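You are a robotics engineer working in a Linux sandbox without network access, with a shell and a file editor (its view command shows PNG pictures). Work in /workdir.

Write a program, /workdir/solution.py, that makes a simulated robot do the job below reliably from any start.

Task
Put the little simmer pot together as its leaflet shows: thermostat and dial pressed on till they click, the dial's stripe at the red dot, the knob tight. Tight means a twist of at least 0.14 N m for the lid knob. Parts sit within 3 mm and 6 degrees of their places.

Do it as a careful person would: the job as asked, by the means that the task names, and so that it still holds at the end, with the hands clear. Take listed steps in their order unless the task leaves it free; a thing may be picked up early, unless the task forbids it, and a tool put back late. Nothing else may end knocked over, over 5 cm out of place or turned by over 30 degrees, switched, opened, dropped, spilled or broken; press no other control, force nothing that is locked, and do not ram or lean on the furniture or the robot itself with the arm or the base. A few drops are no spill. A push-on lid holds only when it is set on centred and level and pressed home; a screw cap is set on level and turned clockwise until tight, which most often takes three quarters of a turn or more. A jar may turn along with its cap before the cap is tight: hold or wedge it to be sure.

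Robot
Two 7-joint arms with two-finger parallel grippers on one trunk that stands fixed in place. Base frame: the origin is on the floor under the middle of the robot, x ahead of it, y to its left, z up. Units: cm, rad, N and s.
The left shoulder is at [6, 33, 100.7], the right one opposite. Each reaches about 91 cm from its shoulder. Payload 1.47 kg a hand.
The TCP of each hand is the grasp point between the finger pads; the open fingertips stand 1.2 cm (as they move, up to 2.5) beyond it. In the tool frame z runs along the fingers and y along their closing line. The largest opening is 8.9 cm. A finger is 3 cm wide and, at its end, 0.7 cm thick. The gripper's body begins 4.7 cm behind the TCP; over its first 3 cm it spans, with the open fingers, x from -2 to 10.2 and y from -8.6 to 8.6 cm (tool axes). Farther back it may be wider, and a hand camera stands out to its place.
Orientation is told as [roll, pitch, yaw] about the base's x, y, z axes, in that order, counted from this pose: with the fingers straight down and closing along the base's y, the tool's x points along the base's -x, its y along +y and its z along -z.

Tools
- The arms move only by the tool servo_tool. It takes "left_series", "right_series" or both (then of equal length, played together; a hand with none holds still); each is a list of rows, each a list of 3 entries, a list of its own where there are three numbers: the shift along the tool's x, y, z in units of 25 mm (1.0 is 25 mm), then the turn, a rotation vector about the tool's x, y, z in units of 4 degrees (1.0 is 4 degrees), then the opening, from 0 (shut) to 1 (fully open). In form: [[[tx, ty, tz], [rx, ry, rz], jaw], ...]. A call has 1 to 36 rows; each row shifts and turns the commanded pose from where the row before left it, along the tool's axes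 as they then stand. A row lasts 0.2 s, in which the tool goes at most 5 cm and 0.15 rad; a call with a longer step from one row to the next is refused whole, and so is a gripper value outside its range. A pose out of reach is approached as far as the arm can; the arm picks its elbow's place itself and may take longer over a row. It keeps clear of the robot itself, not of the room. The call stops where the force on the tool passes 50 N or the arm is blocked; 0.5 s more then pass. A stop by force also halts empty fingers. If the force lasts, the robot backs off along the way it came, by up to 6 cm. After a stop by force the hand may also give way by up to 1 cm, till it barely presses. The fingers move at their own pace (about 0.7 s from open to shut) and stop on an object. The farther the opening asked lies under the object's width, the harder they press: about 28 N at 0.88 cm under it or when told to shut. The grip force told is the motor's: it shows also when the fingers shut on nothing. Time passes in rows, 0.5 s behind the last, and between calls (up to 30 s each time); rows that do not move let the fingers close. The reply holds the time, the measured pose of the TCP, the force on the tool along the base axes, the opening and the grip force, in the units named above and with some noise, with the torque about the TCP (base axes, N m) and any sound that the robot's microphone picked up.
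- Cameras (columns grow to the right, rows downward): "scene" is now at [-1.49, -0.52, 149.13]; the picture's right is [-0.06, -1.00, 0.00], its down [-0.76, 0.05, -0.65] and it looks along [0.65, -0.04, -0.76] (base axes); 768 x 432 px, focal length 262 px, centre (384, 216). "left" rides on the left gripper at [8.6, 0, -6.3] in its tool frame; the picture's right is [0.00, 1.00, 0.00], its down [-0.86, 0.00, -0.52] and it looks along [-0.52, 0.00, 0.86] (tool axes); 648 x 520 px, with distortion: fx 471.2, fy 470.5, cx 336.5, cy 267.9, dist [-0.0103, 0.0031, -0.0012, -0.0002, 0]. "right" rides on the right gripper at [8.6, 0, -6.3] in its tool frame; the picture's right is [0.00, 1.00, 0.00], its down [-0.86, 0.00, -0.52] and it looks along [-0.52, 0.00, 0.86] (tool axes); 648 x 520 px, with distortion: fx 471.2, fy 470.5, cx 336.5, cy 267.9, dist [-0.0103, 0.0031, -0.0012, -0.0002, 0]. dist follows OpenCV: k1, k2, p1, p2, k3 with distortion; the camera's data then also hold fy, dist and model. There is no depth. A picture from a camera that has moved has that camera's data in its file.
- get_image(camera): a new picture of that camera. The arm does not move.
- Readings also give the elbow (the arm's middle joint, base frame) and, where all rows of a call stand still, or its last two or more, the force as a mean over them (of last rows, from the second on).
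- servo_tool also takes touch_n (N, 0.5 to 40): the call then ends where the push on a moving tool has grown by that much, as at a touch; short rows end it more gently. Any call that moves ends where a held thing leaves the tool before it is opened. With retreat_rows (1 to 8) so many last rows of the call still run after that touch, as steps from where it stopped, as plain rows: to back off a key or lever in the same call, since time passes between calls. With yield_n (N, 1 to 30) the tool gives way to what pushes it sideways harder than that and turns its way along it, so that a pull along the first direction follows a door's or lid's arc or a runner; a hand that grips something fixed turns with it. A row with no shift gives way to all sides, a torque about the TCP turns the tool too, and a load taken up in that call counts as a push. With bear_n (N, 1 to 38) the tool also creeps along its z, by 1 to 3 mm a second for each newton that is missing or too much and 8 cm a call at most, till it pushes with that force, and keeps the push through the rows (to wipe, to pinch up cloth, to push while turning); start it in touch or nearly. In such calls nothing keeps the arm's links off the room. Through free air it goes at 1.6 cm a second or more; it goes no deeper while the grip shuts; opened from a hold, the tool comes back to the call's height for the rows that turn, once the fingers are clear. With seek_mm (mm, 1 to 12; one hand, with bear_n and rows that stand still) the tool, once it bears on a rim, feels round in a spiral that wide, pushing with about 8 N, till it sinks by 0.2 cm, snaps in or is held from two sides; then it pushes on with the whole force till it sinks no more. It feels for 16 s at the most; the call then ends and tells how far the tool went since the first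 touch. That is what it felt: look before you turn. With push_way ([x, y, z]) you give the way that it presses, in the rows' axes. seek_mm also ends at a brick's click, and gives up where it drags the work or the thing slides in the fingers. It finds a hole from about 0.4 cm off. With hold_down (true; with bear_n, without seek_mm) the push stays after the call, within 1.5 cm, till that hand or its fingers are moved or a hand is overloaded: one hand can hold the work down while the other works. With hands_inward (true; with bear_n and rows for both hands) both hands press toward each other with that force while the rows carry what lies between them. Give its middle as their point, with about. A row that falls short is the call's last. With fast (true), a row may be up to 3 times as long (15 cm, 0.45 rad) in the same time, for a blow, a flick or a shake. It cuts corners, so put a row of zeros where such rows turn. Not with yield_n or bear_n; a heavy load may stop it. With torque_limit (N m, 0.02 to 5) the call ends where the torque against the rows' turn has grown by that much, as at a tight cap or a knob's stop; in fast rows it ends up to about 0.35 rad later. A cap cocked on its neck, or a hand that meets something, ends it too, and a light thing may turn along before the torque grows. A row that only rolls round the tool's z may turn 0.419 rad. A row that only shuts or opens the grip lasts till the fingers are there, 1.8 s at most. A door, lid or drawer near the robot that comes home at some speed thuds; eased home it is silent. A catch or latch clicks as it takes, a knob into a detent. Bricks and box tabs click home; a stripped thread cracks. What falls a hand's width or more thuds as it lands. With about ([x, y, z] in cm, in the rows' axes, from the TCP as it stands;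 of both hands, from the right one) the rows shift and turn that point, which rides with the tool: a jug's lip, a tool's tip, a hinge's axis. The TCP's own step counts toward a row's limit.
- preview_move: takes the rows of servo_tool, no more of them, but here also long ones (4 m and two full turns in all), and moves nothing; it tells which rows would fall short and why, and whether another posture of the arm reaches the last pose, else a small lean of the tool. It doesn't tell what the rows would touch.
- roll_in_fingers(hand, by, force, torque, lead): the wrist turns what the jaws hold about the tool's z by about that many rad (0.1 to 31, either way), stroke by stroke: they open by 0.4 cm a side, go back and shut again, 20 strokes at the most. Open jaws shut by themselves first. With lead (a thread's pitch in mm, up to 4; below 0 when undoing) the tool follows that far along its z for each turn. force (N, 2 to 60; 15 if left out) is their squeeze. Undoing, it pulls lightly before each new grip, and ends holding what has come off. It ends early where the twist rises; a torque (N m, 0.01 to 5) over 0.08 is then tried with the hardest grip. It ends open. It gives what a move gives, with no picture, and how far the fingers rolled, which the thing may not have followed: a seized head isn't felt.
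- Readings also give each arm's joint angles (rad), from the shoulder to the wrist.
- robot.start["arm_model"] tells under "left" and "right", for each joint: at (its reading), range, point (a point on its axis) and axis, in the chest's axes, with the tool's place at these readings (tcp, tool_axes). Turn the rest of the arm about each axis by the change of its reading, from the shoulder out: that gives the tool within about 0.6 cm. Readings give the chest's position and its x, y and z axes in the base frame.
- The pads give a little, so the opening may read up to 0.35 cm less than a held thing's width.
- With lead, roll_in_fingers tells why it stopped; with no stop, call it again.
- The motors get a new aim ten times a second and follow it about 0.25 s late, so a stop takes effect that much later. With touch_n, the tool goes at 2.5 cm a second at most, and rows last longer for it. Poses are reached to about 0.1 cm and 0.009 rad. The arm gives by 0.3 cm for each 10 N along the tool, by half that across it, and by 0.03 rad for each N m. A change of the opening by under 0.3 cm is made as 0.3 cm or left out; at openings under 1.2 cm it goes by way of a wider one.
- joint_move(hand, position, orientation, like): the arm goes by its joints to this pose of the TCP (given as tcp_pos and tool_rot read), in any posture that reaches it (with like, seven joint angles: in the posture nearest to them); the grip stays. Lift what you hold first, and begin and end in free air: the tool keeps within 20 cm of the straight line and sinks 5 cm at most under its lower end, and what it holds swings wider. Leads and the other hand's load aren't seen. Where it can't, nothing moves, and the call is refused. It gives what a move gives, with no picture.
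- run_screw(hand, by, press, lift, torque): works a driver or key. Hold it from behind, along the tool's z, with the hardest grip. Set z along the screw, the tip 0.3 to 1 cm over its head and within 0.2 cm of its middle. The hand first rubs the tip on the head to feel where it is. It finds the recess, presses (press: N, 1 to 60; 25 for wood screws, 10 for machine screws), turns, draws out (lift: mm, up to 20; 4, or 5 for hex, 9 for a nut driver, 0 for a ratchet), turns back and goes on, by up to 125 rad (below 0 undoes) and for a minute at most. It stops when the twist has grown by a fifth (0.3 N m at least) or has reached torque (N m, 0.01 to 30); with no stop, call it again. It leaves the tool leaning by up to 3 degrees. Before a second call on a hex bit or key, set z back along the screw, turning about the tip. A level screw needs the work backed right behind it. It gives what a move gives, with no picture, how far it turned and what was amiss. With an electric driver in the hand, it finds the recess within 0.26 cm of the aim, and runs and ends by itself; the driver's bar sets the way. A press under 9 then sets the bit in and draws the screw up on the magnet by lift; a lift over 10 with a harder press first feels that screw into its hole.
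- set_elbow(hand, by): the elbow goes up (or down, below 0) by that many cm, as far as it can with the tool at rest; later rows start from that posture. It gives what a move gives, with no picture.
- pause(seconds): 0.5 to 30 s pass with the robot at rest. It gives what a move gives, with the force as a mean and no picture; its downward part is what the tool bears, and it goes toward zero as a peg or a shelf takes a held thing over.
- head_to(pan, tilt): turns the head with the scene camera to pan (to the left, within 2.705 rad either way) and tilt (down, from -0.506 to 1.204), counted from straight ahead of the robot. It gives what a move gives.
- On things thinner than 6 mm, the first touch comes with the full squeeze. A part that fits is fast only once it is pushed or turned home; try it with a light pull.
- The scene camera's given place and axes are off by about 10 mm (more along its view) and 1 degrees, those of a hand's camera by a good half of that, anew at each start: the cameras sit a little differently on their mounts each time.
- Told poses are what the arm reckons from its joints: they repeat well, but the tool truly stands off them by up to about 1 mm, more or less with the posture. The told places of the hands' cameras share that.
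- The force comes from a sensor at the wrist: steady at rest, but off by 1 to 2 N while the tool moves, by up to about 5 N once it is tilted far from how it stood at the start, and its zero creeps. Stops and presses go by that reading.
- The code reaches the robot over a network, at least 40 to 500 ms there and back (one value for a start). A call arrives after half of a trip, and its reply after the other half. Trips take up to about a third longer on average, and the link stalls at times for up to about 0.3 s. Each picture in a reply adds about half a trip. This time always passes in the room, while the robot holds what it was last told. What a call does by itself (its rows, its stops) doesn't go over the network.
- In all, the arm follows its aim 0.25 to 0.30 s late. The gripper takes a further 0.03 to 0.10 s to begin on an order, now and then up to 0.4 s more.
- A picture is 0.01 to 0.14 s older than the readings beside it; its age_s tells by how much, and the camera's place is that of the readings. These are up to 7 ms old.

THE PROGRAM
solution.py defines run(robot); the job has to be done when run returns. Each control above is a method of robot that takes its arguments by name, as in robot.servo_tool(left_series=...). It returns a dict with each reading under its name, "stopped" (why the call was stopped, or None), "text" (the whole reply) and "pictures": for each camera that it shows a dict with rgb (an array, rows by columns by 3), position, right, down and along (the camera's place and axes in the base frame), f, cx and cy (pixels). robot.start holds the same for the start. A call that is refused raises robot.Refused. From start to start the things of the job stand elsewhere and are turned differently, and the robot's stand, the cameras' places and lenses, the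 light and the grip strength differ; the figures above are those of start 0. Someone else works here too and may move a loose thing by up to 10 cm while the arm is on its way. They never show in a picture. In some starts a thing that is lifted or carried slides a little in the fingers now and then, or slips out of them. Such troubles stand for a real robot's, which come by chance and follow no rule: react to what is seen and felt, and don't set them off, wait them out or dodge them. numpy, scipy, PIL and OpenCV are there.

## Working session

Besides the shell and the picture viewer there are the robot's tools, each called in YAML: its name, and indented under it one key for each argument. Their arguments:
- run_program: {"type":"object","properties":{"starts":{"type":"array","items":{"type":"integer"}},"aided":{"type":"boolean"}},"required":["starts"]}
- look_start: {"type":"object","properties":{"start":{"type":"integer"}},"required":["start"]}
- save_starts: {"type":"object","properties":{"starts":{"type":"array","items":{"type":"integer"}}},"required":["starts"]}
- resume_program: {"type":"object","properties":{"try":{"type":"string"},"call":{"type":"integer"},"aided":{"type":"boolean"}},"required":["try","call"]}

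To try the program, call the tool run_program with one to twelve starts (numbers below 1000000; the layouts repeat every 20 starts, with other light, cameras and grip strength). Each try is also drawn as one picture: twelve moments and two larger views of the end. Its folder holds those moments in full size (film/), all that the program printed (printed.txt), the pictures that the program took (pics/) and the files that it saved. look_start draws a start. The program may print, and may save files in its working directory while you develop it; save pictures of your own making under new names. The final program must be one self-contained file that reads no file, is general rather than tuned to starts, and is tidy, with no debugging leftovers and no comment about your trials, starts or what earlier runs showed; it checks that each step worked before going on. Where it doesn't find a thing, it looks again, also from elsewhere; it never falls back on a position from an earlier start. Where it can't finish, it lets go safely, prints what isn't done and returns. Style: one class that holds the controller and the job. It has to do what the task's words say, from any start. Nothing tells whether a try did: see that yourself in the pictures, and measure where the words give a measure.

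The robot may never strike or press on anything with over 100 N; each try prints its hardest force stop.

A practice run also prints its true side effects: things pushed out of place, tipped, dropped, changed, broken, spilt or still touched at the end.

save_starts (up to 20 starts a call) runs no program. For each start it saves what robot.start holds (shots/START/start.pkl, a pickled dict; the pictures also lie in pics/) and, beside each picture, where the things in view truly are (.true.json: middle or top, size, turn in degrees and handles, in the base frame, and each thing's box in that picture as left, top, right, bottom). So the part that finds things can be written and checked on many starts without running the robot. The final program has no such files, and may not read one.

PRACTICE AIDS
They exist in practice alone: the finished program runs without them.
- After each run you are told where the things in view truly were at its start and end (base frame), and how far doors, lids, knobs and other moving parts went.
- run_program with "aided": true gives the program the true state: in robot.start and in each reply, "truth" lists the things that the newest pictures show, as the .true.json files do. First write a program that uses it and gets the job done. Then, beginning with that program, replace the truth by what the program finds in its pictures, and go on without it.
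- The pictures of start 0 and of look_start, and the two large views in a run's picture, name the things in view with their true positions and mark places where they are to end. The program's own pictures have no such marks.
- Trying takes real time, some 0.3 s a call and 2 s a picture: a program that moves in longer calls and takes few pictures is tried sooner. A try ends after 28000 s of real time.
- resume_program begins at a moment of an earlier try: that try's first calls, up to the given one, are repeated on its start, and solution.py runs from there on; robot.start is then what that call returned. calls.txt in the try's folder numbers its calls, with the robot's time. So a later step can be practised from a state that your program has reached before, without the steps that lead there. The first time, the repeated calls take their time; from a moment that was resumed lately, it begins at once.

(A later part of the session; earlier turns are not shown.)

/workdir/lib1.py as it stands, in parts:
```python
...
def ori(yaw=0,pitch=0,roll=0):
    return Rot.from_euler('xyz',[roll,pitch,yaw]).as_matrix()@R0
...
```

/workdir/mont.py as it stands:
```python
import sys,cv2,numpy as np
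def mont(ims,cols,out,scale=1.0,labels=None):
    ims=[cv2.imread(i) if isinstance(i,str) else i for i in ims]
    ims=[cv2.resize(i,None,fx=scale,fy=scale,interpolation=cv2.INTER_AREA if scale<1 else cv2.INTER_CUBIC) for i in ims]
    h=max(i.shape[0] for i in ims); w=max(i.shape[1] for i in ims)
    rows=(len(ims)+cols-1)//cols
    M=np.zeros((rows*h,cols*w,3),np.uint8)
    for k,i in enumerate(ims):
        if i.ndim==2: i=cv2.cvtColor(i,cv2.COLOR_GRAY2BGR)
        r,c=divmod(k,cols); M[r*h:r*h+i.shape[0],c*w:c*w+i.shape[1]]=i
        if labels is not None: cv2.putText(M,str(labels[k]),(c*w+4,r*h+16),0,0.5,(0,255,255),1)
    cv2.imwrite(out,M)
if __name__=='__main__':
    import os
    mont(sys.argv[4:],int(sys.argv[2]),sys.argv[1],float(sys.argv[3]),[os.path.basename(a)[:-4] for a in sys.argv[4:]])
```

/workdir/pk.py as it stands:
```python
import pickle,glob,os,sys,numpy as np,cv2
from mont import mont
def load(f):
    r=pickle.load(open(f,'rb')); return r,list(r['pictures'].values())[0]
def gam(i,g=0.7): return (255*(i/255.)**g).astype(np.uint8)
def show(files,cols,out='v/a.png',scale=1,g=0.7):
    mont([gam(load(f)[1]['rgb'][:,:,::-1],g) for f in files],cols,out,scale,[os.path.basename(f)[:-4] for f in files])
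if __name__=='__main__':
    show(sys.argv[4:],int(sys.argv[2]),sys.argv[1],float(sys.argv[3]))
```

```bash
cd /workdir; grep -c STOP runs/005_start7/printed.txt; grep '^r' runs/005_start7/printed.txt | awk 'NR%3==1' | cut -c1-220; python3 - <<'E'
from pk import *
from lib1 import *
for f in sorted(glob.glob('runs/005_start7/im*_[lr]*.pkl'))[::3]:
    r,c=load(f); h=list(r['pictures'])[0]; d=r['last']
    q=d[h+'_tool_rot'];R=ori(q[2],q[1],q[0]);p=np.array(d[h+'_tcp_pos'])
    print(f[-20:],R.T@(c['position']-p),R.T@c['along'],R.T@c['right'],c['age_s'])
E
python3 pk.py v/a.png 4 0.75 runs/005_start7/im0{19,20,21,22,24,25,27,29,31,32,34,35}*.pkl
```

```text
3
r [ 40. -20. 105.] -1.57 0.00 err [-0.05 -0.01 -0.01] [0.004 0.002 0.002] F [0.0, 0.0, 0.4] w 8.88 t 6.1 q [0.225, -0.394, 0.115, 2.189, 0.049, 1.347, -1.253] el [-0.39, -33.89, 129.71]
r [48.8  -3.03 97.12] -1.57 0.50 err [-0.05  0.02  0.06] [-0.001 -0.003 -0.002] F [0.1, -0.3, -0.3] w 8.88 t 13.6 q [0.257, 0.028, 0.208, 2.098, 0.588, 0.866, -1.461] el [11.51, -30.49, 129.8]
r [45.57  0.2  97.12] -3.14 0.50 err [-0.01  0.03  0.07] [0.002 0.001 0.005] F [-1.0, 0.4, -0.8] w 8.88 t 20.9 q [0.744, -0.056, 0.058, 2.222, -0.56, 0.689, 1.183] el [8.38, -30.4, 130.2]
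r [49.83 -2.57 89.33] -4.70 0.00 err [-0.05 -0.01 -0.  ] [-0.     0.003 -0.002] F [0.1, 0.0, 0.0] w 8.88 t 27.8 q [0.665, 0.286, -0.065, 1.897, 0.024, 0.962, 2.15] el [16.7, -25.1, 127.3]
r [52.57  0.2  89.33] -3.14 0.00 err [ 0.01 -0.07  0.02] [0.001 0.    0.002] F [-0.1, 0.2, 0.1] w 8.88 t 34.9 q [0.524, 0.408, 0.11, 1.721, -0.051, 1.014, 0.649] el [19.9, -24.3, 125.49]
r [49.8   2.97 89.33] -1.57 0.00 err [-0.01 -0.07  0.05] [ 0.002 -0.    -0.   ] F [-0.3, 0.1, 0.1] w 8.88 t 42.3 q [0.41, 0.405, 0.319, 1.747, -0.145, 1.012, -0.787] el [20.11, -25.1, 125.7]
r [ 54.7  -22.65  97.18] -1.57 0.54 err [ 0.01 -0.05 -0.01] [-0.001 -0.003  0.004] F [0.0, -0.4, -0.4] w 8.88 t 49.4 q [-0.073, 0.086, 0.063, 1.997, 0.595, 1.14, -1.861] el [13.7, -33.21, 129.4]
r [ 65.37 -18.6   93.81] -3.14 -0.40 err [-0.66  0.01  0.37] [-0.    -0.046 -0.   ] F [0.4, -0.2, 0.8] w 8.88 t 56.8 q [0.201, 0.99, 0.026, 0.59, 0.056, 1.909, 0.227] el [32.8, -27.4, 112.4]
r [ 53.46 -39.4   88.08] -3.14 0.00 err [-0.01 -0.45 -0.02] [-0.005  0.005 -0.025] F [-0.1, -0.3, 0.3] w 8.88 t 65.9 q [-0.101, 0.141, -0.042, 2.133, 0.0, 0.873, -0.117] el [15.22, -34.19, 129.0]
r [ 38.   -24.71  83.55] -1.57 0.00 err [ 0.36 -0.1  -0.07] [-0.005  0.005 -0.029] F [0.0, -0.2, 0.0] w 8.88 t 74.4 q [-0.056, -0.229, 0.318, 2.697, 0.108, 0.672, -1.372] el [4.29, -31.3, 130.39]
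r [ 40.1  -31.71  83.15] -1.57 0.00 err [ 0.01 -0.09 -0.05] [-0.005 -0.004 -0.008] F [-0.1, -0.2, 0.0] w 8.88 t 80.7 q [-0.12, -0.192, 0.164, 2.684, 0.044, 0.642, -1.557] el [5.57, -32.1, 130.5]
r [ 32.   -12.11  83.25] -1.57 0.00 err [-0.01  0.    0.01] [0.002 0.    0.002] F [0.2, -0.2, 0.0] w 8.88 t 90.7 q [0.387, -0.229, 0.302, 2.707, 0.113, 0.654, -0.981] el [3.79, -32.21, 130.41]
r [ 33.28 -14.58  82.83] -4.20 -0.30 err [-0.02  0.02 -0.03] [-0.004  0.     0.003] F [0.2, -0.1, 0.4] w 8.88 t 99.0 q [0.056, -0.206, 0.405, 2.695, 0.574, 0.744, 1.059] el [4.61, -31.0, 130.4]
r [ 40. -30. 100.] -1.57 0.00 err [ 0.   -0.02 -0.03] [ 0.002 -0.    -0.003] F [0.0, 0.0, 0.4] w 5.29 t 107.8 q [0.18, -0.461, -0.08, 2.384, -0.037, 1.215, -1.447] el [-2.11, -34.91, 129.3]
r [ 40. -30. 100.] -1.57 0.00 err [ 0.   -0.02 -0.03] [ 0.002 -0.    -0.003] F [0.0, -0.1, 0.3] w 0.81 t 113.9 q [0.18, -0.461, -0.08, 2.384, -0.037, 1.216, -1.447] el [-2.11, -34.91, 129.3]
im001_right_base.pkl [ 8.64   0.027 -6.284] [-0.517 -0.     0.856] [-0.001  1.     0.   ] 0.112
im004_right_base.pkl [ 8.668 -0.017 -6.29 ] [-0.516  0.     0.856] [ 0.  1. -0.] 0.129
im007_right_base.pkl [ 8.586 -0.046 -6.273] [-0.517  0.001  0.856] [ 0.001  1.    -0.   ] 0.112
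im010_right_base.pkl [ 8.591 -0.074 -6.257] [-0.516  0.001  0.856] [-0.001  1.    -0.001] 0.117
im013_right_base.pkl [ 8.689 -0.052 -6.263] [-0.517  0.001  0.856] [-0.     1.    -0.001] 0.124
im016_right_base.pkl [ 8.667  0.074 -6.277] [-0.517 -0.     0.856] [-0.002  1.    -0.   ] 0.1
m019_right_crock.pkl [ 8.628 -0.056 -6.277] [-0.516 -0.001  0.856] [-0.  1.  0.] 0.122
/im022_right_lid.pkl [ 8.685  0.004 -6.246] [-0.517  0.001  0.856] [-0.001  1.    -0.001] 0.101
im025_right_knob.pkl [ 8.657  0.031 -6.245] [-0.517 -0.     0.856] [0.001 1.    0.001] 0.107
im028_right_dial.pkl [ 8.647 -0.008 -6.246] [-0.517 -0.001  0.856] [-0.001  1.    -0.   ] 0.115
031_right_handle.pkl [ 8.639 -0.032 -6.258] [-0.517  0.     0.856] [0.001 1.    0.   ] 0.107
034_right_handle.pkl [ 8.538 -0.041 -6.264] [-0.516 -0.     0.857] [0. 1. 0.] 0.115
/im037_right_jaw.pkl [ 8.703  0.022 -6.283] [-0.517  0.001  0.856] [ 0.     1.    -0.001] 0.11
/im040_right_jaw.pkl [ 8.703  0.022 -6.283] [-0.517  0.001  0.856] [ 0.     1.    -0.001] 0.102
/im043_left_base.pkl [ 8.74   0.042 -6.27 ] [-0.517 -0.     0.856] [0.    1.    0.001] 0.121
/im046_left_base.pkl [ 8.559  0.109 -6.253] [-0.517 -0.     0.856] [-0.001  1.    -0.   ] 0.111
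/im049_left_base.pkl [ 8.495 -0.042 -6.304] [-0.517 -0.     0.856] [-0.002  1.    -0.001] 0.127
```

View /workdir/v/a.png

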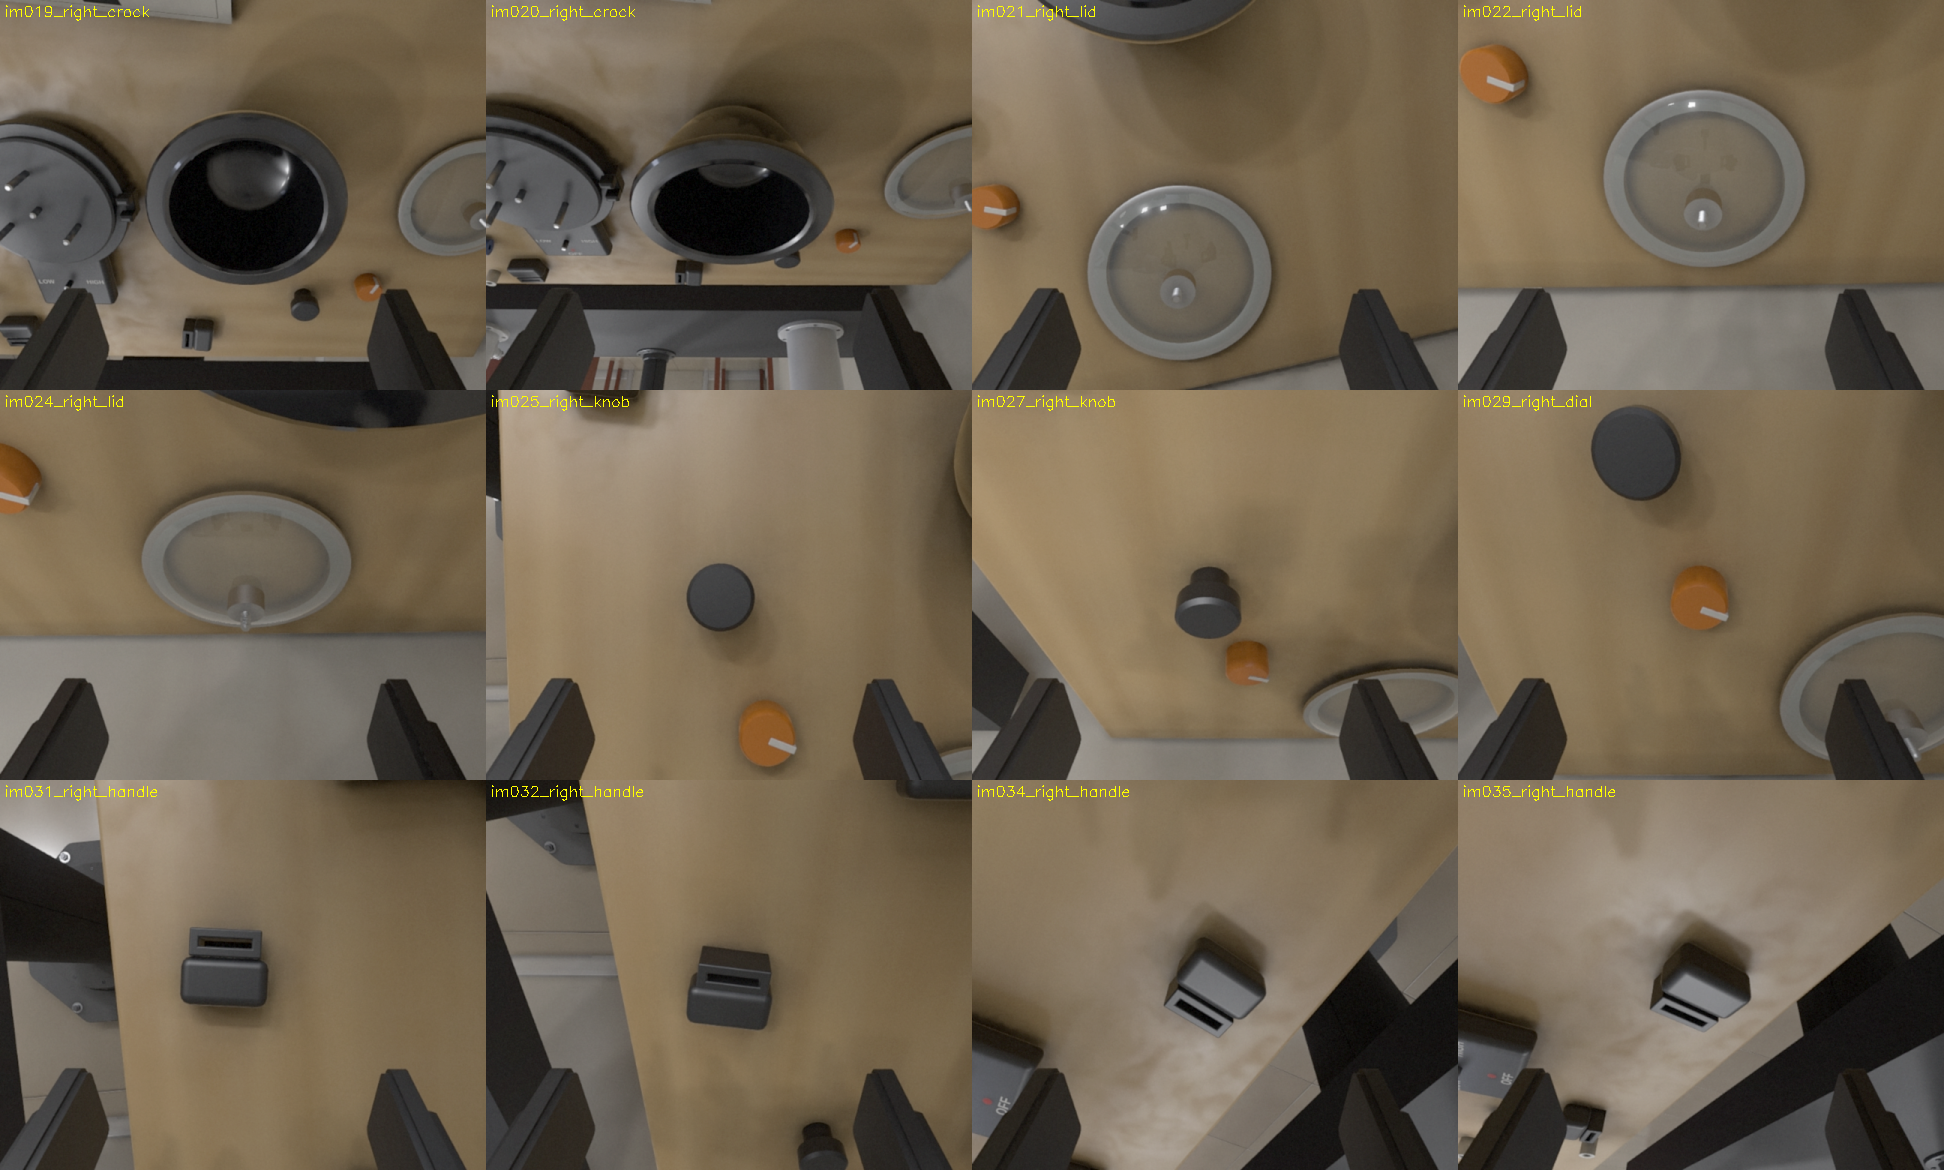

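```bash
cd /workdir; grep -B1 -A1 STOP runs/005_start7/printed.txt | cut -c1-260; python3 - <<'E'
from pk import *
fs=sorted(glob.glob('runs/005_start7/*jaw.pkl'))
mont([gam(load(f)[1]['rgb'][340:,:,::-1],0.5) for f in fs],2,'v/a.png',1.3,[load(f)[0]['last']['right_width'] for f in fs])
E
```

```text
r [ 65.37 -18.6   93.81] -3.14 -0.40 err [-0.66  0.01  0.37] [-0.    -0.046 -0.   ] F [0.4, -0.2, 0.8] w 8.88 t 56.8 q [0.201, 0.99, 0.026, 0.59, 0.056, 1.909, 0.227] el [32.8, -27.4, 112.4]
STOP stopped in row 14 (right hand): the arm was blocked (hand on something outside); the commanded pose is now the measured one
r [ 51.2  -43.47  87.58] -1.57 0.54 err [2.34 6.64 1.52] [-0.152 -0.046 -0.201] F [-0.6, -2.5, 0.3] w 8.88 t 60.2 q [-0.272, 0.099, 0.042, 2.194, 0.522, 0.873, -1.96] el [13.9, -35.0, 129.3]
--
r [ 38.   -22.28  83.13] -1.57 -0.30 err [ 0.47 -0.03 -0.05] [-0.004  0.007 -0.028] F [-0.2, 0.1, 0.2] w 8.88 t 76.2 q [-0.08, -0.093, 0.538, 2.557, -0.295, 0.834, -0.874] el [7.99, -30.5, 130.29]
STOP stopped in row 8 (right hand): the arm was blocked; the commanded pose is now the measured one
r [ 40.1  -35.98  82.07] -1.57 0.54 err [-0.14  1.45  0.08] [-0.071 -0.001 -0.009] F [0.0, -0.2, -0.1] w 8.88 t 78.7 q [-0.161, -0.058, -0.115, 2.595, 0.62, 0.838, -2.313] el [9.41, -34.21, 130.29]
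--
r [ 40.29 -31.9   83.15] -3.14 0.00 err [-0.02 -0.05 -0.03] [-0.002  0.004 -0.004] F [-0.2, 0.1, 0.0] w 8.88 t 84.3 q [-0.274, -0.188, 0.316, 2.674, 0.093, 0.653, -0.035] el [5.92, -31.3, 130.39]
STOP stopped in row 14 (right hand): the arm was blocked (forearm on something outside); the commanded pose is now the measured one
r [ 32.   -16.38  82.17] -1.57 0.54 err [ 0.45 -0.89 -0.16] [-0.032 -0.001 -0.093] F [-0.4, -0.3, -0.1] w 8.88 t 88.7 q [0.593, -0.351, -0.241, 2.936, 0.904, 0.48, -1.923] el [2.3, -36.99, 130.0]
```

View /workdir/v/a.png

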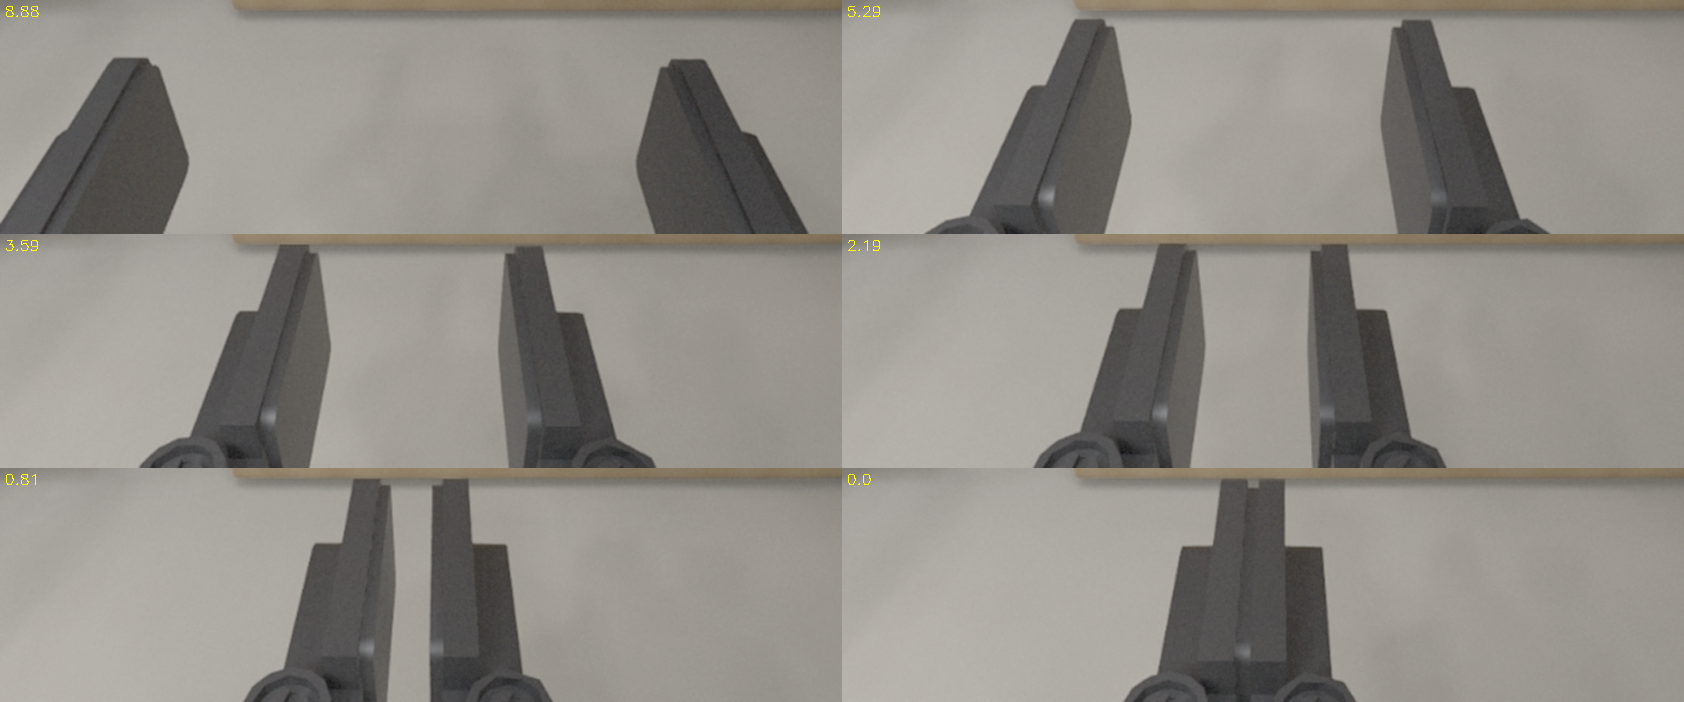

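```bash
cd /workdir; cat > ba.py <<'E'
from pk import *
from lib1 import *
from scipy.optimize import least_squares
M0=np.array([[0,1,0],[-0.856,0,-0.517],[-0.517,0,0.856]]).T
u,_,vt=np.linalg.svd(M0); M0=u@vt
T0=np.array([8.62,0,-6.27])
class V:
    def __init__(s,f):
        r,c=load(f); s.h=list(r['pictures'])[0]; s.c=c; s.f=f; s.rgb=c['rgb']; s.last=r.get('last')
        R=np.array([c['right'],c['down'],c['along']]).T; u,_,vt=np.linalg.svd(R); s.R=u@vt; s.p=np.array(c['position'])
        if s.last:
            q=s.last[s.h+'_tool_rot']; s.Rt=ori(q[2],q[1],q[0]); s.pt=np.array(s.last[s.h+'_tcp_pos'])
    def cam(s,m,mode):
        R=s.R; p=s.p if mode==0 else s.pt+R@M0.T@T0
        return R@Rot.from_rotvec(m[3:6]).as_matrix(),p+R@M0.T@m[:3]
    def proj(s,P,m=np.zeros(6),mode=0):
        R,p=s.cam(m,mode); Q=(np.asarray(P,float)-p)@R; x=Q[...,0]/Q[...,2]; y=Q[...,1]/Q[...,2]
        k1,k2,p1,p2,k3=s.c['dist']; r2=x*x+y*y; g=1+k1*r2+k2*r2*r2
        xd=x*g+2*p1*x*y+p2*(r2+2*x*x); yd=y*g+p1*(r2+2*y*y)+2*p2*x*y
        k=1+(m[6] if len(m)>6 else 0); d=m[7:9] if len(m)>7 else (0,0)
        return np.stack([s.c['f']*k*xd+s.c['cx']+d[0],s.c['fy']*k*yd+s.c['cy']+d[1]],-1)
def blob(v,uv,red,win):
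    im=v.rgb.astype(np.float32)
    g=(im[...,0]-im[...,1]) if red else im.mean(2)
    rad=0.3*470/np.linalg.norm(v.p-[49,0,78])
    d=cv2.GaussianBlur(g,(0,0),rad*0.6)-cv2.GaussianBlur(g,(0,0),rad*1.6)
    x,y=np.round(uv).astype(int)
    if not(win+12<x<648-win-12 and win+12<y<520-win-12): return None
    w=d[y-win:y+win+1,x-win:x+win+1]; j,i=np.unravel_index(w.argmax(),w.shape); x+=i-win; y+=j-win
    n=int(rad*1.7); w=cv2.GaussianBlur(g,(0,0),0.6)[y-n:y+n+1,x-n:x+n+1]
    bg=np.median(np.r_[w[0],w[-1],w[:,0],w[:,-1]]); top=np.median(w[n-2:n+3,n-2:n+3])
    k=np.clip((w-bg)/(top-bg)*2-0.5,0,1); yy,xx=np.mgrid[-n:n+1,-n:n+1]; k*=np.hypot(xx,yy)<rad*1.5
    return np.array([x+(k*xx).sum()/k.sum(),y+(k*yy).sum()/k.sum()])
if __name__=='__main__':
  for hand in ('right','left'):
    vs=[V(f) for f in sorted(glob.glob(f'runs/005_start7/*{hand}_base.pkl'))]
    c=np.array([48.8+3.1,0.2,0])
    P=c+np.array([[0,0,78.3],[3.7,0,79.5],[-1.85,3.2,79.5],[-1.85,-3.2,79.5],[-9.7,0,77],[-11.6,0,75.8]])
    m=np.zeros(6)
    for win in (22,10,5):
        obs=[(v,i,blob(v,v.proj(P[i],m),i==5,win)) for v in vs for i in range(6)]; obs=[o for o in obs if o[2] is not None]
        f=lambda x,mode=0: np.concatenate([v.proj(x[-18:].reshape(6,3)[i],x[:-18],mode)-uv for v,i,uv in obs])
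        r=least_squares(f,np.r_[m,P.ravel()],loss='cauchy',f_scale=1.5); m=r.x[:6]; P=r.x[6:].reshape(6,3)
    for mode in (0,1):
      for ex in (0,1,3):
        r=least_squares(f,np.r_[m,np.zeros(ex),P.ravel()],loss='cauchy',f_scale=1.5,args=(mode,)); e=np.hypot(*r.fun.reshape(-1,2).T)
        print(hand,mode,len(obs),'med %.2f p80 %.2f'%(np.median(e),np.percentile(e,80)),r.x[:3],np.degrees(r.x[3:6]),r.x[6:-18]); 
        if ex==0: print(r.x[-18:].reshape(6,3).tolist().__repr__()[:0],np.round(r.x[-18:].reshape(6,3),2).tolist())
E
python3 ba.py
```

```text
right 0 96 med 0.38 p80 0.63 [ 0.684  0.553 -0.3  ] [-0.042 -0.182 -0.168] []
 [[51.73, 0.3, 77.99], [55.33, 0.29, 79.42], [49.94, 3.44, 79.44], [49.91, -2.82, 79.4], [42.05, 0.35, 77.11], [40.12, 0.32, 76.15]]
right 0 96 med 0.39 p80 0.61 [ 0.696  0.549 -0.325] [-0.04  -0.177 -0.176] [0.006]
right 0 96 med 0.39 p80 0.62 [ 0.7    0.547 -0.332] [-0.124 -0.16  -0.186] [0.007 0.131 0.708]
right 1 96 med 0.36 p80 0.65 [ 0.688  0.514 -0.35 ] [-0.068 -0.12  -0.194] []
 [[51.71, 0.23, 78.05], [55.31, 0.23, 79.48], [49.92, 3.37, 79.5], [49.9, -2.88, 79.47], [42.04, 0.28, 77.18], [40.12, 0.25, 76.22]]
right 1 96 med 0.36 p80 0.66 [ 0.711  0.507 -0.396] [-0.067 -0.11  -0.215] [0.009]
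right 1 96 med 0.36 p80 0.66 [ 0.712  0.507 -0.398] [-0.134 -0.131 -0.209] [ 0.01  -0.175  0.572]
left 0 48 med 0.23 p80 0.45 [ 3.185 -0.274 -4.06 ] [ 0.294 -0.232  0.604] []
 [[52.14, 0.17, 78.26], [56.33, 0.15, 79.91], [50.06, 3.83, 79.94], [50.0, -3.44, 79.92], [40.82, 0.23, 77.22], [38.57, 0.19, 76.08]]
left 0 48 med 0.24 p80 0.45 [ 3.086 -0.273 -3.91 ] [ 0.304 -0.234  0.606] [-0.003]
left 0 48 med 0.24 p80 0.44 [ 2.632 -0.22  -3.176] [0.473 0.012 0.645] [-0.009  2.713 -1.429]
left 1 48 med 0.39 p80 0.57 [ 2.052 -0.263 -2.352] [ 0.347 -0.225  0.524] []
 [[51.97, 0.28, 78.2], [55.92, 0.27, 79.75], [50.01, 3.71, 79.78], [49.97, -3.13, 79.76], [41.33, 0.32, 77.22], [39.21, 0.28, 76.14]]
left 1 48 med 0.38 p80 0.57 [ 2.387 -0.267 -2.855] [ 0.302 -0.22   0.521] [0.011]
left 1 48 med 0.38 p80 0.56 [ 2.288 -0.26  -2.685] [ 0.47  -0.198  0.53 ] [ 0.006  0.284 -1.46 ]
```

```bash
cd /workdir; python3 - <<'E'
from ba import *
am=pickle.load(open('shots/7/start.pkl','rb'))['arm_model']
def fk(h,q):
    a=am[h]; p=np.array(a['tcp']); R=np.array(a['tool_axes']).T
    for i in range(6,-1,-1):
        Q=Rot.from_rotvec(np.array(a['axis'][i])*(q[i]-a['at'][i])).as_matrix(); o=np.array(a['point'][i]); p=o+Q@(p-o); R=Q@R
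    return p+[0,0,100.7],R
for f in sorted(glob.glob('runs/005_start7/im*_[lr]*.pkl'))[::2]:
    v=V(f); q=v.last[v.h+'_joint angles']; p,R=fk(v.h,q)
    print(f[-20:-4],v.pt,'cam-tcp',v.p-v.pt-v.R@M0.T@T0,'fk-tcp',p-v.pt,np.degrees(Rot.from_matrix(v.R@M0.T@v.Rt.T).as_rotvec()))
E
```

```text
im001_right_base [43.08  4.13 96.15] cam-tcp [-0.004  0.026  0.017] fk-tcp [-0.041  0.019  0.026] [-0.015 -0.012 -0.045]
im003_right_base [48.75 -3.01 97.18] cam-tcp [ 0.024  0.067 -0.013] fk-tcp [-0.007  0.084 -0.017] [ 0.03  -0.016  0.043]
im005_right_base [55.69  0.19 96.22] cam-tcp [0.012 0.089 0.007] fk-tcp [ 0.037 -0.041  0.033] [-0.048 -0.021  0.059]
im007_right_base [53.85 -4.51 96.2 ] cam-tcp [0.002 0.052 0.005] fk-tcp [ 0.002 -0.     0.046] [0.    0.016 0.037]
im009_right_base [49.78 -2.58 89.33] cam-tcp [0.039 0.051 0.022] fk-tcp [ 0.039 -0.071 -0.013] [ 0.011 -0.024  0.046]
im011_right_base [46.11  0.14 89.2 ] cam-tcp [-0.011  0.087 -0.009] fk-tcp [ 0.009 -0.029 -0.05 ] [0.031 0.01  0.023]
im013_right_base [51.84  2.03 89.42] cam-tcp [ 0.016  0.08  -0.003] fk-tcp [ 0.099 -0.055  0.034] [-0.058 -0.017 -0.014]
im015_right_base [49.79  2.9  89.38] cam-tcp [ 0.02   0.078 -0.011] fk-tcp [ 0.025 -0.017 -0.011] [-0.043 -0.017 -0.002]
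m017_right_crock [ 54.71 -22.7   97.17] cam-tcp [ 0.003  0.057 -0.004] fk-tcp [-0.007  0.015 -0.022] [-0.021  0.002 -0.077]
m019_right_crock [ 59.48 -18.59  96.98] cam-tcp [ 0.013  0.063 -0.001] fk-tcp [0.026 0.015 0.017] [ 0.024 -0.053 -0.025]
/im021_right_lid [ 53.54 -36.83  89.1 ] cam-tcp [ 0.054 -0.126 -0.102] fk-tcp [ 0.001 -0.074 -0.007] [-0.262  0.262 -1.062]
/im023_right_lid [ 53.45 -39.85  88.06] cam-tcp [-0.012  0.044 -0.003] fk-tcp [-0.017 -0.043 -0.037] [-0.012  0.024 -0.026]
im025_right_knob [ 38.26 -29.09  82.46] cam-tcp [ 0.034  0.044 -0.003] fk-tcp [-0.004  0.01  -0.005] [0.003 0.01  0.05 ]
im027_right_knob [ 38.47 -22.31  83.08] cam-tcp [-0.006  0.084 -0.025] fk-tcp [0.027 0.05  0.008] [0.019 0.032 0.023]
im029_right_dial [ 40.11 -31.8   83.1 ] cam-tcp [0.006 0.066 0.028] fk-tcp [0.075 0.045 0.072] [-0.029 -0.001 -0.053]
031_right_handle [ 32.45 -17.27  82.01] cam-tcp [-0.025  0.023 -0.   ] fk-tcp [ 0.001 -0.007  0.015] [-0.01   0.     0.055]
033_right_handle [ 32.21 -12.34  83.23] cam-tcp [ 0.029  0.062 -0.003] fk-tcp [ 0.081 -0.026  0.021] [-0.029  0.028 -0.027]
035_right_handle [ 33.26 -14.56  82.8 ] cam-tcp [0.03  0.034 0.019] fk-tcp [-0.016 -0.054 -0.005] [-0.011 -0.07  -0.012]
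/im037_right_jaw [ 40.   -30.02  99.97] cam-tcp [0.029 0.083 0.012] fk-tcp [ 0.069 -0.01   0.057] [ 0.003 -0.052  0.007]
/im039_right_jaw [ 40.   -30.02  99.97] cam-tcp [0.029 0.083 0.012] fk-tcp [ 0.045 -0.013  0.049] [ 0.005 -0.052  0.007]
/im041_right_jaw [ 40.   -30.02  99.97] cam-tcp [0.029 0.083 0.012] fk-tcp [ 0.069 -0.01   0.057] [ 0.003 -0.052  0.007]
/im043_left_base [48.67 -6.75 96.23] cam-tcp [-0.04  -0.119  0.002] fk-tcp [-0.013 -0.062  0.092] [ 0.012 -0.039  0.014]
/im045_left_base [53.79 -4.5  96.19] cam-tcp [-0.029 -0.128  0.001] fk-tcp [-0.055 -0.074 -0.041] [-0.03  -0.079 -0.069]
/im047_left_base [45.45  0.15 97.16] cam-tcp [-0.064 -0.102  0.031] fk-tcp [-0.004  0.     0.   ] [ 0.045 -0.012  0.004]
/im049_left_base [48.75  7.07 96.25] cam-tcp [-0.054 -0.127  0.039] fk-tcp [-0.053 -0.009 -0.048] [-0.029 -0.052 -0.104]
```

```bash
cd /workdir; cat > geo.py <<'E'
from ba import *
from scipy.ndimage import map_coordinates
PINS=np.array([[0,0,4.03],[3.6,0,5.47],[-1.8,3.118,5.47],[-1.8,-3.118,5.47],[-9.68,0,3.14],[-11.6,0,2.17]])
def calib(vs,c0,m=None):
    x=np.r_[np.zeros(6) if m is None else m,c0,74,0]
    W=lambda x:(PINS@Rot.from_rotvec([0,0,x[9]]).as_matrix().T+x[6:9])
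    for win in (22,10,5):
        obs=[(v,i,blob(v,v.proj(W(x)[i],x[:6]),i==5,win)) for v in vs for i in range(6)]; obs=[o for o in obs if o[2] is not None]
        f=lambda x: np.concatenate([v.proj(W(x)[i],x[:6])-uv for v,i,uv in obs])
        r=least_squares(f,x,loss='cauchy',f_scale=1.5); x=r.x
    print('calib',x,np.median(np.hypot(*r.fun.reshape(-1,2).T)))
    return x
def rect(v,m,c,z,half,res=0.03,yaw=0):
    a=np.arange(-half,half,res); X,Y=np.meshgrid(a,-a)
    P=np.stack([X,Y,0*X],-1)@Rot.from_rotvec([0,0,yaw]).as_matrix().T+[c[0],c[1],z]
    uv=v.proj(P,m).astype(np.float32)
    im=gam(cv2.remap(v.rgb[:,:,::-1],uv[...,0],uv[...,1],cv2.INTER_CUBIC),0.55).copy()
    for k in np.arange(-int(half),int(half)+1):
        i=int(round((k+half)/res)); im[::6,min(i,len(a)-1)]=(0,255,255) if k==0 else (255,160,0); im[min(i,len(a)-1),::6]=(0,255,255) if k==0 else (255,160,0)
    return im
def circ(c,r,z,n=120):
    t=np.linspace(0,2*np.pi,n,endpoint=False); return np.stack([c[0]+r*np.cos(t),c[1]+r*np.sin(t),z+0*t],-1)
def rzmap(vs,m,c,rmax,zs,res=0.02,half=None):
    "edge support of every circle (r,z) around c"
    rs=np.arange(res*3,rmax,res); out=np.zeros((len(zs),len(rs)))
    t=np.linspace(0,2*np.pi,90,endpoint=False)
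    for v in vs:
        g=cv2.GaussianBlur(np.sqrt(v.rgb.astype(np.float32)),(0,0),0.7); gx=cv2.Sobel(g,-1,1,0)/8; gy=cv2.Sobel(g,-1,0,1)/8
        for i,z in enumerate(zs):
            P=np.stack([c[0]+rs[:,None]*np.cos(t),c[1]+rs[:,None]*np.sin(t),z+0*rs[:,None]*t],-1); uv=v.proj(P,m).astype(np.float32)
            T=np.roll(uv,-1,1)-np.roll(uv,1,1); T/=np.linalg.norm(T,axis=-1,keepdims=True)
            d=cv2.remap(gx,uv[...,0],uv[...,1],1)*T[...,1:]-cv2.remap(gy,uv[...,0],uv[...,1],1)*T[...,:1]
            out[i]+=np.sqrt(np.linalg.norm(d,axis=-1)).mean(1)
    return rs,out/len(vs)
def peaks(rs,zs,o,n=10):
    from scipy.ndimage import maximum_filter
    k=np.argwhere(o==maximum_filter(o,(9,7))); k=sorted(k,key=lambda a:-o[tuple(a)])[:n]
    return [(round(float(rs[j]),2),round(float(zs[i]-74),2),round(float(o[i,j]),2)) for i,j in k]
def centre(vs,m,c,r,z):
    from scipy.optimize import minimize
    G=[]
    for v in vs:
        g=cv2.GaussianBlur(np.sqrt(v.rgb.astype(np.float32)),(0,0),1.2); G.append(np.sqrt(np.sqrt((cv2.Sobel(g,-1,1,0)**2+cv2.Sobel(g,-1,0,1)**2).sum(2))))
    f=lambda x:-sum(map_coordinates(g,v.proj(circ(x,x[2],x[3]),m).T[::-1],order=1).mean() for v,g in zip(vs,G))
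    x0=np.r_[c,r,z]; return minimize(f,x0,method='Nelder-Mead',options=dict(initial_simplex=np.vstack([x0,x0+0.06*np.eye(4)]))).x
G=lambda p:[V(f) for f in sorted(glob.glob('runs/'+p+'.pkl'))]
if __name__=='__main__':
    xr=calib(G('005_start7/*right_base'),[51.75,0.2]); xl=calib(G('005_start7/*left_base'),[51.75,0.2]); pickle.dump((xr,xl),open('cal7.pkl','wb'))
    mr,ml=xr[:6],xl[:6]
    items=[('base',G('005_start7/*right_base')[8:],mr,xr[6:8],None,None,9),
     ('crock',G('005_start7/*right_crock'),mr,[54.7,-18.6],7.4,82,8),
     ('lid',G('005_start7/*right_lid'),mr,[51.2,-39.4],6.4,74.5,7),
     ('knob',G('005_start7/*right_knob'),mr,[38,-24.9],1.6,76.6,2),
     ('dial',G('005_start7/*right_dial'),mr,[40.1,-31.9],1.35,75.8,2),
     ('shell',G('004_start7/*left_shell'),ml,[55.1,20.9],7.0,84.3,7.6),
     ('shield',G('004_start7/*left_shield'),ml,[55.1,39.6],6.05,75.5,6.6),
     ('plate',G('004_start7/*left_plate'),ml,[35.3,37],5.55,76.1,6.2),
     ('spacer',G('004_start7/*left_spacer'),ml,[41.3,22.9],0.8,75.8,1.2)]
    ims=[]
    for n,vs,m,c,r,z,rm in items:
        if r: x=centre(vs,m,c,r,z); print(n,x); c=x[:2]
        zs=np.arange(73.7,(z or 79)+(0.6 if n!='lid' else 4.7),0.04); rs,o=rzmap(vs,m,c,rm,zs); print(n,peaks(rs,zs,o,12))
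        o=np.clip((o-np.median(o))/(o.max()-np.median(o)),0,1); ims.append(cv2.resize((o[::-1]*255).astype(np.uint8),None,fx=1.2,fy=2.4))
    mont(ims,3,'v/a.png',1,[i[0] for i in items])
E
python3 geo.py
```

```text
calib [ 0.661  0.555 -0.285 -0.    -0.003 -0.002 51.726  0.298 73.954 -0.004] 0.41338836290463143
calib [ 0.481 -0.152  0.216  0.006 -0.007  0.015 51.621  0.132 74.006 -0.009] 0.3409096236152148
base [(0.28, 3.98, 1.41), (0.06, 3.58, 1.01), (6.62, 2.74, 0.86), (0.32, 3.02, 0.84), (0.06, 4.42, 0.81), (7.66, 2.06, 0.79), (0.28, 4.78, 0.6), (7.06, 2.7, 0.47), (6.9, 4.22, 0.46), (7.4, -0.22, 0.42), (0.22, 5.42, 0.4), (7.16, 0.9, 0.4)]
crock [ 54.7   -18.504   7.362  81.75 ]
crock [(5.6, 7.9, 1.55), (7.36, 7.74, 1.13), (3.72, 1.74, 0.94), (7.18, 7.94, 0.87), (5.86, 8.14, 0.85), (5.78, 7.14, 0.83), (5.98, 7.54, 0.79), (0.06, 7.7, 0.72), (3.54, 3.42, 0.7), (6.08, 5.66, 0.7), (3.98, -0.02, 0.7), (3.46, 4.06, 0.7)]
lid [ 51.239 -39.413   6.391  74.916]
lid [(6.4, 0.9, 1.24), (5.16, 0.74, 0.99), (0.2, 3.58, 0.86), (1.1, 3.62, 0.85), (0.06, 3.46, 0.81), (0.08, 4.26, 0.69), (0.2, 4.7, 0.63), (1.1, 2.42, 0.56), (0.06, 5.06, 0.53), (0.06, 1.82, 0.52), (6.1, -0.3, 0.5), (0.56, 4.46, 0.48)]
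knob [ 38.07  -24.817   1.583  76.44 ]
knob [(1.58, 2.46, 1.22), (1.4, 2.66, 0.86), (1.66, 1.62, 0.74), (1.66, 0.66, 0.6), (1.02, -0.06, 0.56), (1.68, 0.34, 0.55), (0.06, 1.1, 0.52), (1.46, 0.42, 0.49), (0.06, 1.54, 0.48), (0.3, 1.3, 0.47), (1.28, 0.5, 0.45), (1.9, 0.06, 0.45)]
dial [ 40.114 -31.889   1.386  75.525]
dial [(1.38, 1.54, 0.72), (1.24, 1.74, 0.66), (0.06, 1.66, 0.65), (1.32, -0.22, 0.59), (0.06, 2.02, 0.58), (1.44, 0.54, 0.52), (0.06, 1.06, 0.47), (0.24, -0.06, 0.47), (1.82, 0.86, 0.46), (1.72, 1.02, 0.45), (0.32, 1.22, 0.44), (0.58, 0.3, 0.38)]
shell [55.116 20.842  7.019 84.201]
shell [(7.02, 10.18, 1.09), (6.8, 10.46, 0.98), (6.7, 10.1, 0.97), (6.7, 0.02, 0.87), (6.9, 9.82, 0.76), (6.34, 1.9, 0.63), (7.04, 9.14, 0.63), (7.08, 8.82, 0.62), (7.56, 8.46, 0.61), (6.0, 3.74, 0.61), (5.92, 4.3, 0.61), (6.22, 0.82, 0.6)]
shield [55.112 39.514  6.096 75.434]
shield [(1.1, 0.18, 1.07), (5.8, 1.38, 1.03), (6.1, 1.46, 1.0), (6.26, 0.86, 0.95), (6.12, 0.26, 0.88), (5.96, 1.9, 0.85), (6.26, -0.26, 0.82), (5.76, 0.18, 0.78), (5.62, 0.74, 0.7), (5.36, 1.86, 0.7), (5.48, 1.3, 0.63), (5.32, 0.7, 0.6)]
plate [35.344 36.91   5.584 76.082]
plate [(5.32, 1.98, 0.94), (1.12, 0.7, 0.86), (5.58, 2.1, 0.82), (5.18, 2.5, 0.75), (5.74, 1.54, 0.71), (5.72, 0.54, 0.69), (1.16, -0.02, 0.68), (5.86, 0.02, 0.67), (5.62, 0.9, 0.65), (5.26, 0.74, 0.64), (0.86, 1.14, 0.63), (4.9, 2.42, 0.6)]
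spacer [41.252 22.809  0.807 75.771]
spacer [(0.34, 1.66, 1.65), (0.8, 1.78, 1.33), (0.32, 0.74, 1.24), (0.32, 2.38, 1.15), (0.34, 0.02, 1.12), (0.84, 0.94, 1.02), (0.78, 2.34, 0.98), (0.9, -0.14, 0.81), (0.06, 1.14, 0.77), (0.06, 2.14, 0.71), (0.6, 2.1, 0.56), (0.06, 0.5, 0.5)]
```

```bash
cd /workdir; python3 - <<'E'
from geo import *
xr,xl=pickle.load(open('cal7.pkl','rb')); mr,ml=xr[:6],xl[:6]
B=G('004_start7/*right_base'); H=G('005_start7/*right_handle'); S=G('004_start7/*left_shell'); c=xr[6:8]
sy=np.radians(-8); d=np.array([np.cos(sy),np.sin(sy)]); sc=np.array([55.116,20.842])
ims=[rect(H[0],mr,[32,-12.3],76,3,0.0125,np.radians(-98)),rect(H[1],mr,[32,-12.3],76,3,0.0125,np.radians(-98)),rect(H[3],mr,[32,-12.3],76,3,0.0125,np.radians(-98)),
 rect(B[10],mr,c+[0,-7],77.4,3,0.0125),rect(B[4],mr,c+[-1,2],79.55,3,0.0125),rect(B[8],mr,c+[-10,0],76.1,3,0.0125),
 rect(S[1],ml,sc-8*d,83,3,0.0125,sy),rect(S[2],ml,sc-8*d,83,3,0.0125,sy),rect(S[3],ml,sc-8*d,83,3,0.0125,sy),
 rect(G('004_start7/*left_shield')[0],ml,[55.11+1.5,39.51],74.18,3,0.0125),rect(G('004_start7/*left_plate')[0],ml,[35.34+1.5,36.91],74.7,3,0.0125),rect(G('005_start7/*right_dial')[0],mr,[40.114,-31.889],75.8,3,0.0125,np.radians(67))]
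mont(ims,4,'v/a.png',1)
E
```

```text
(no output)
```

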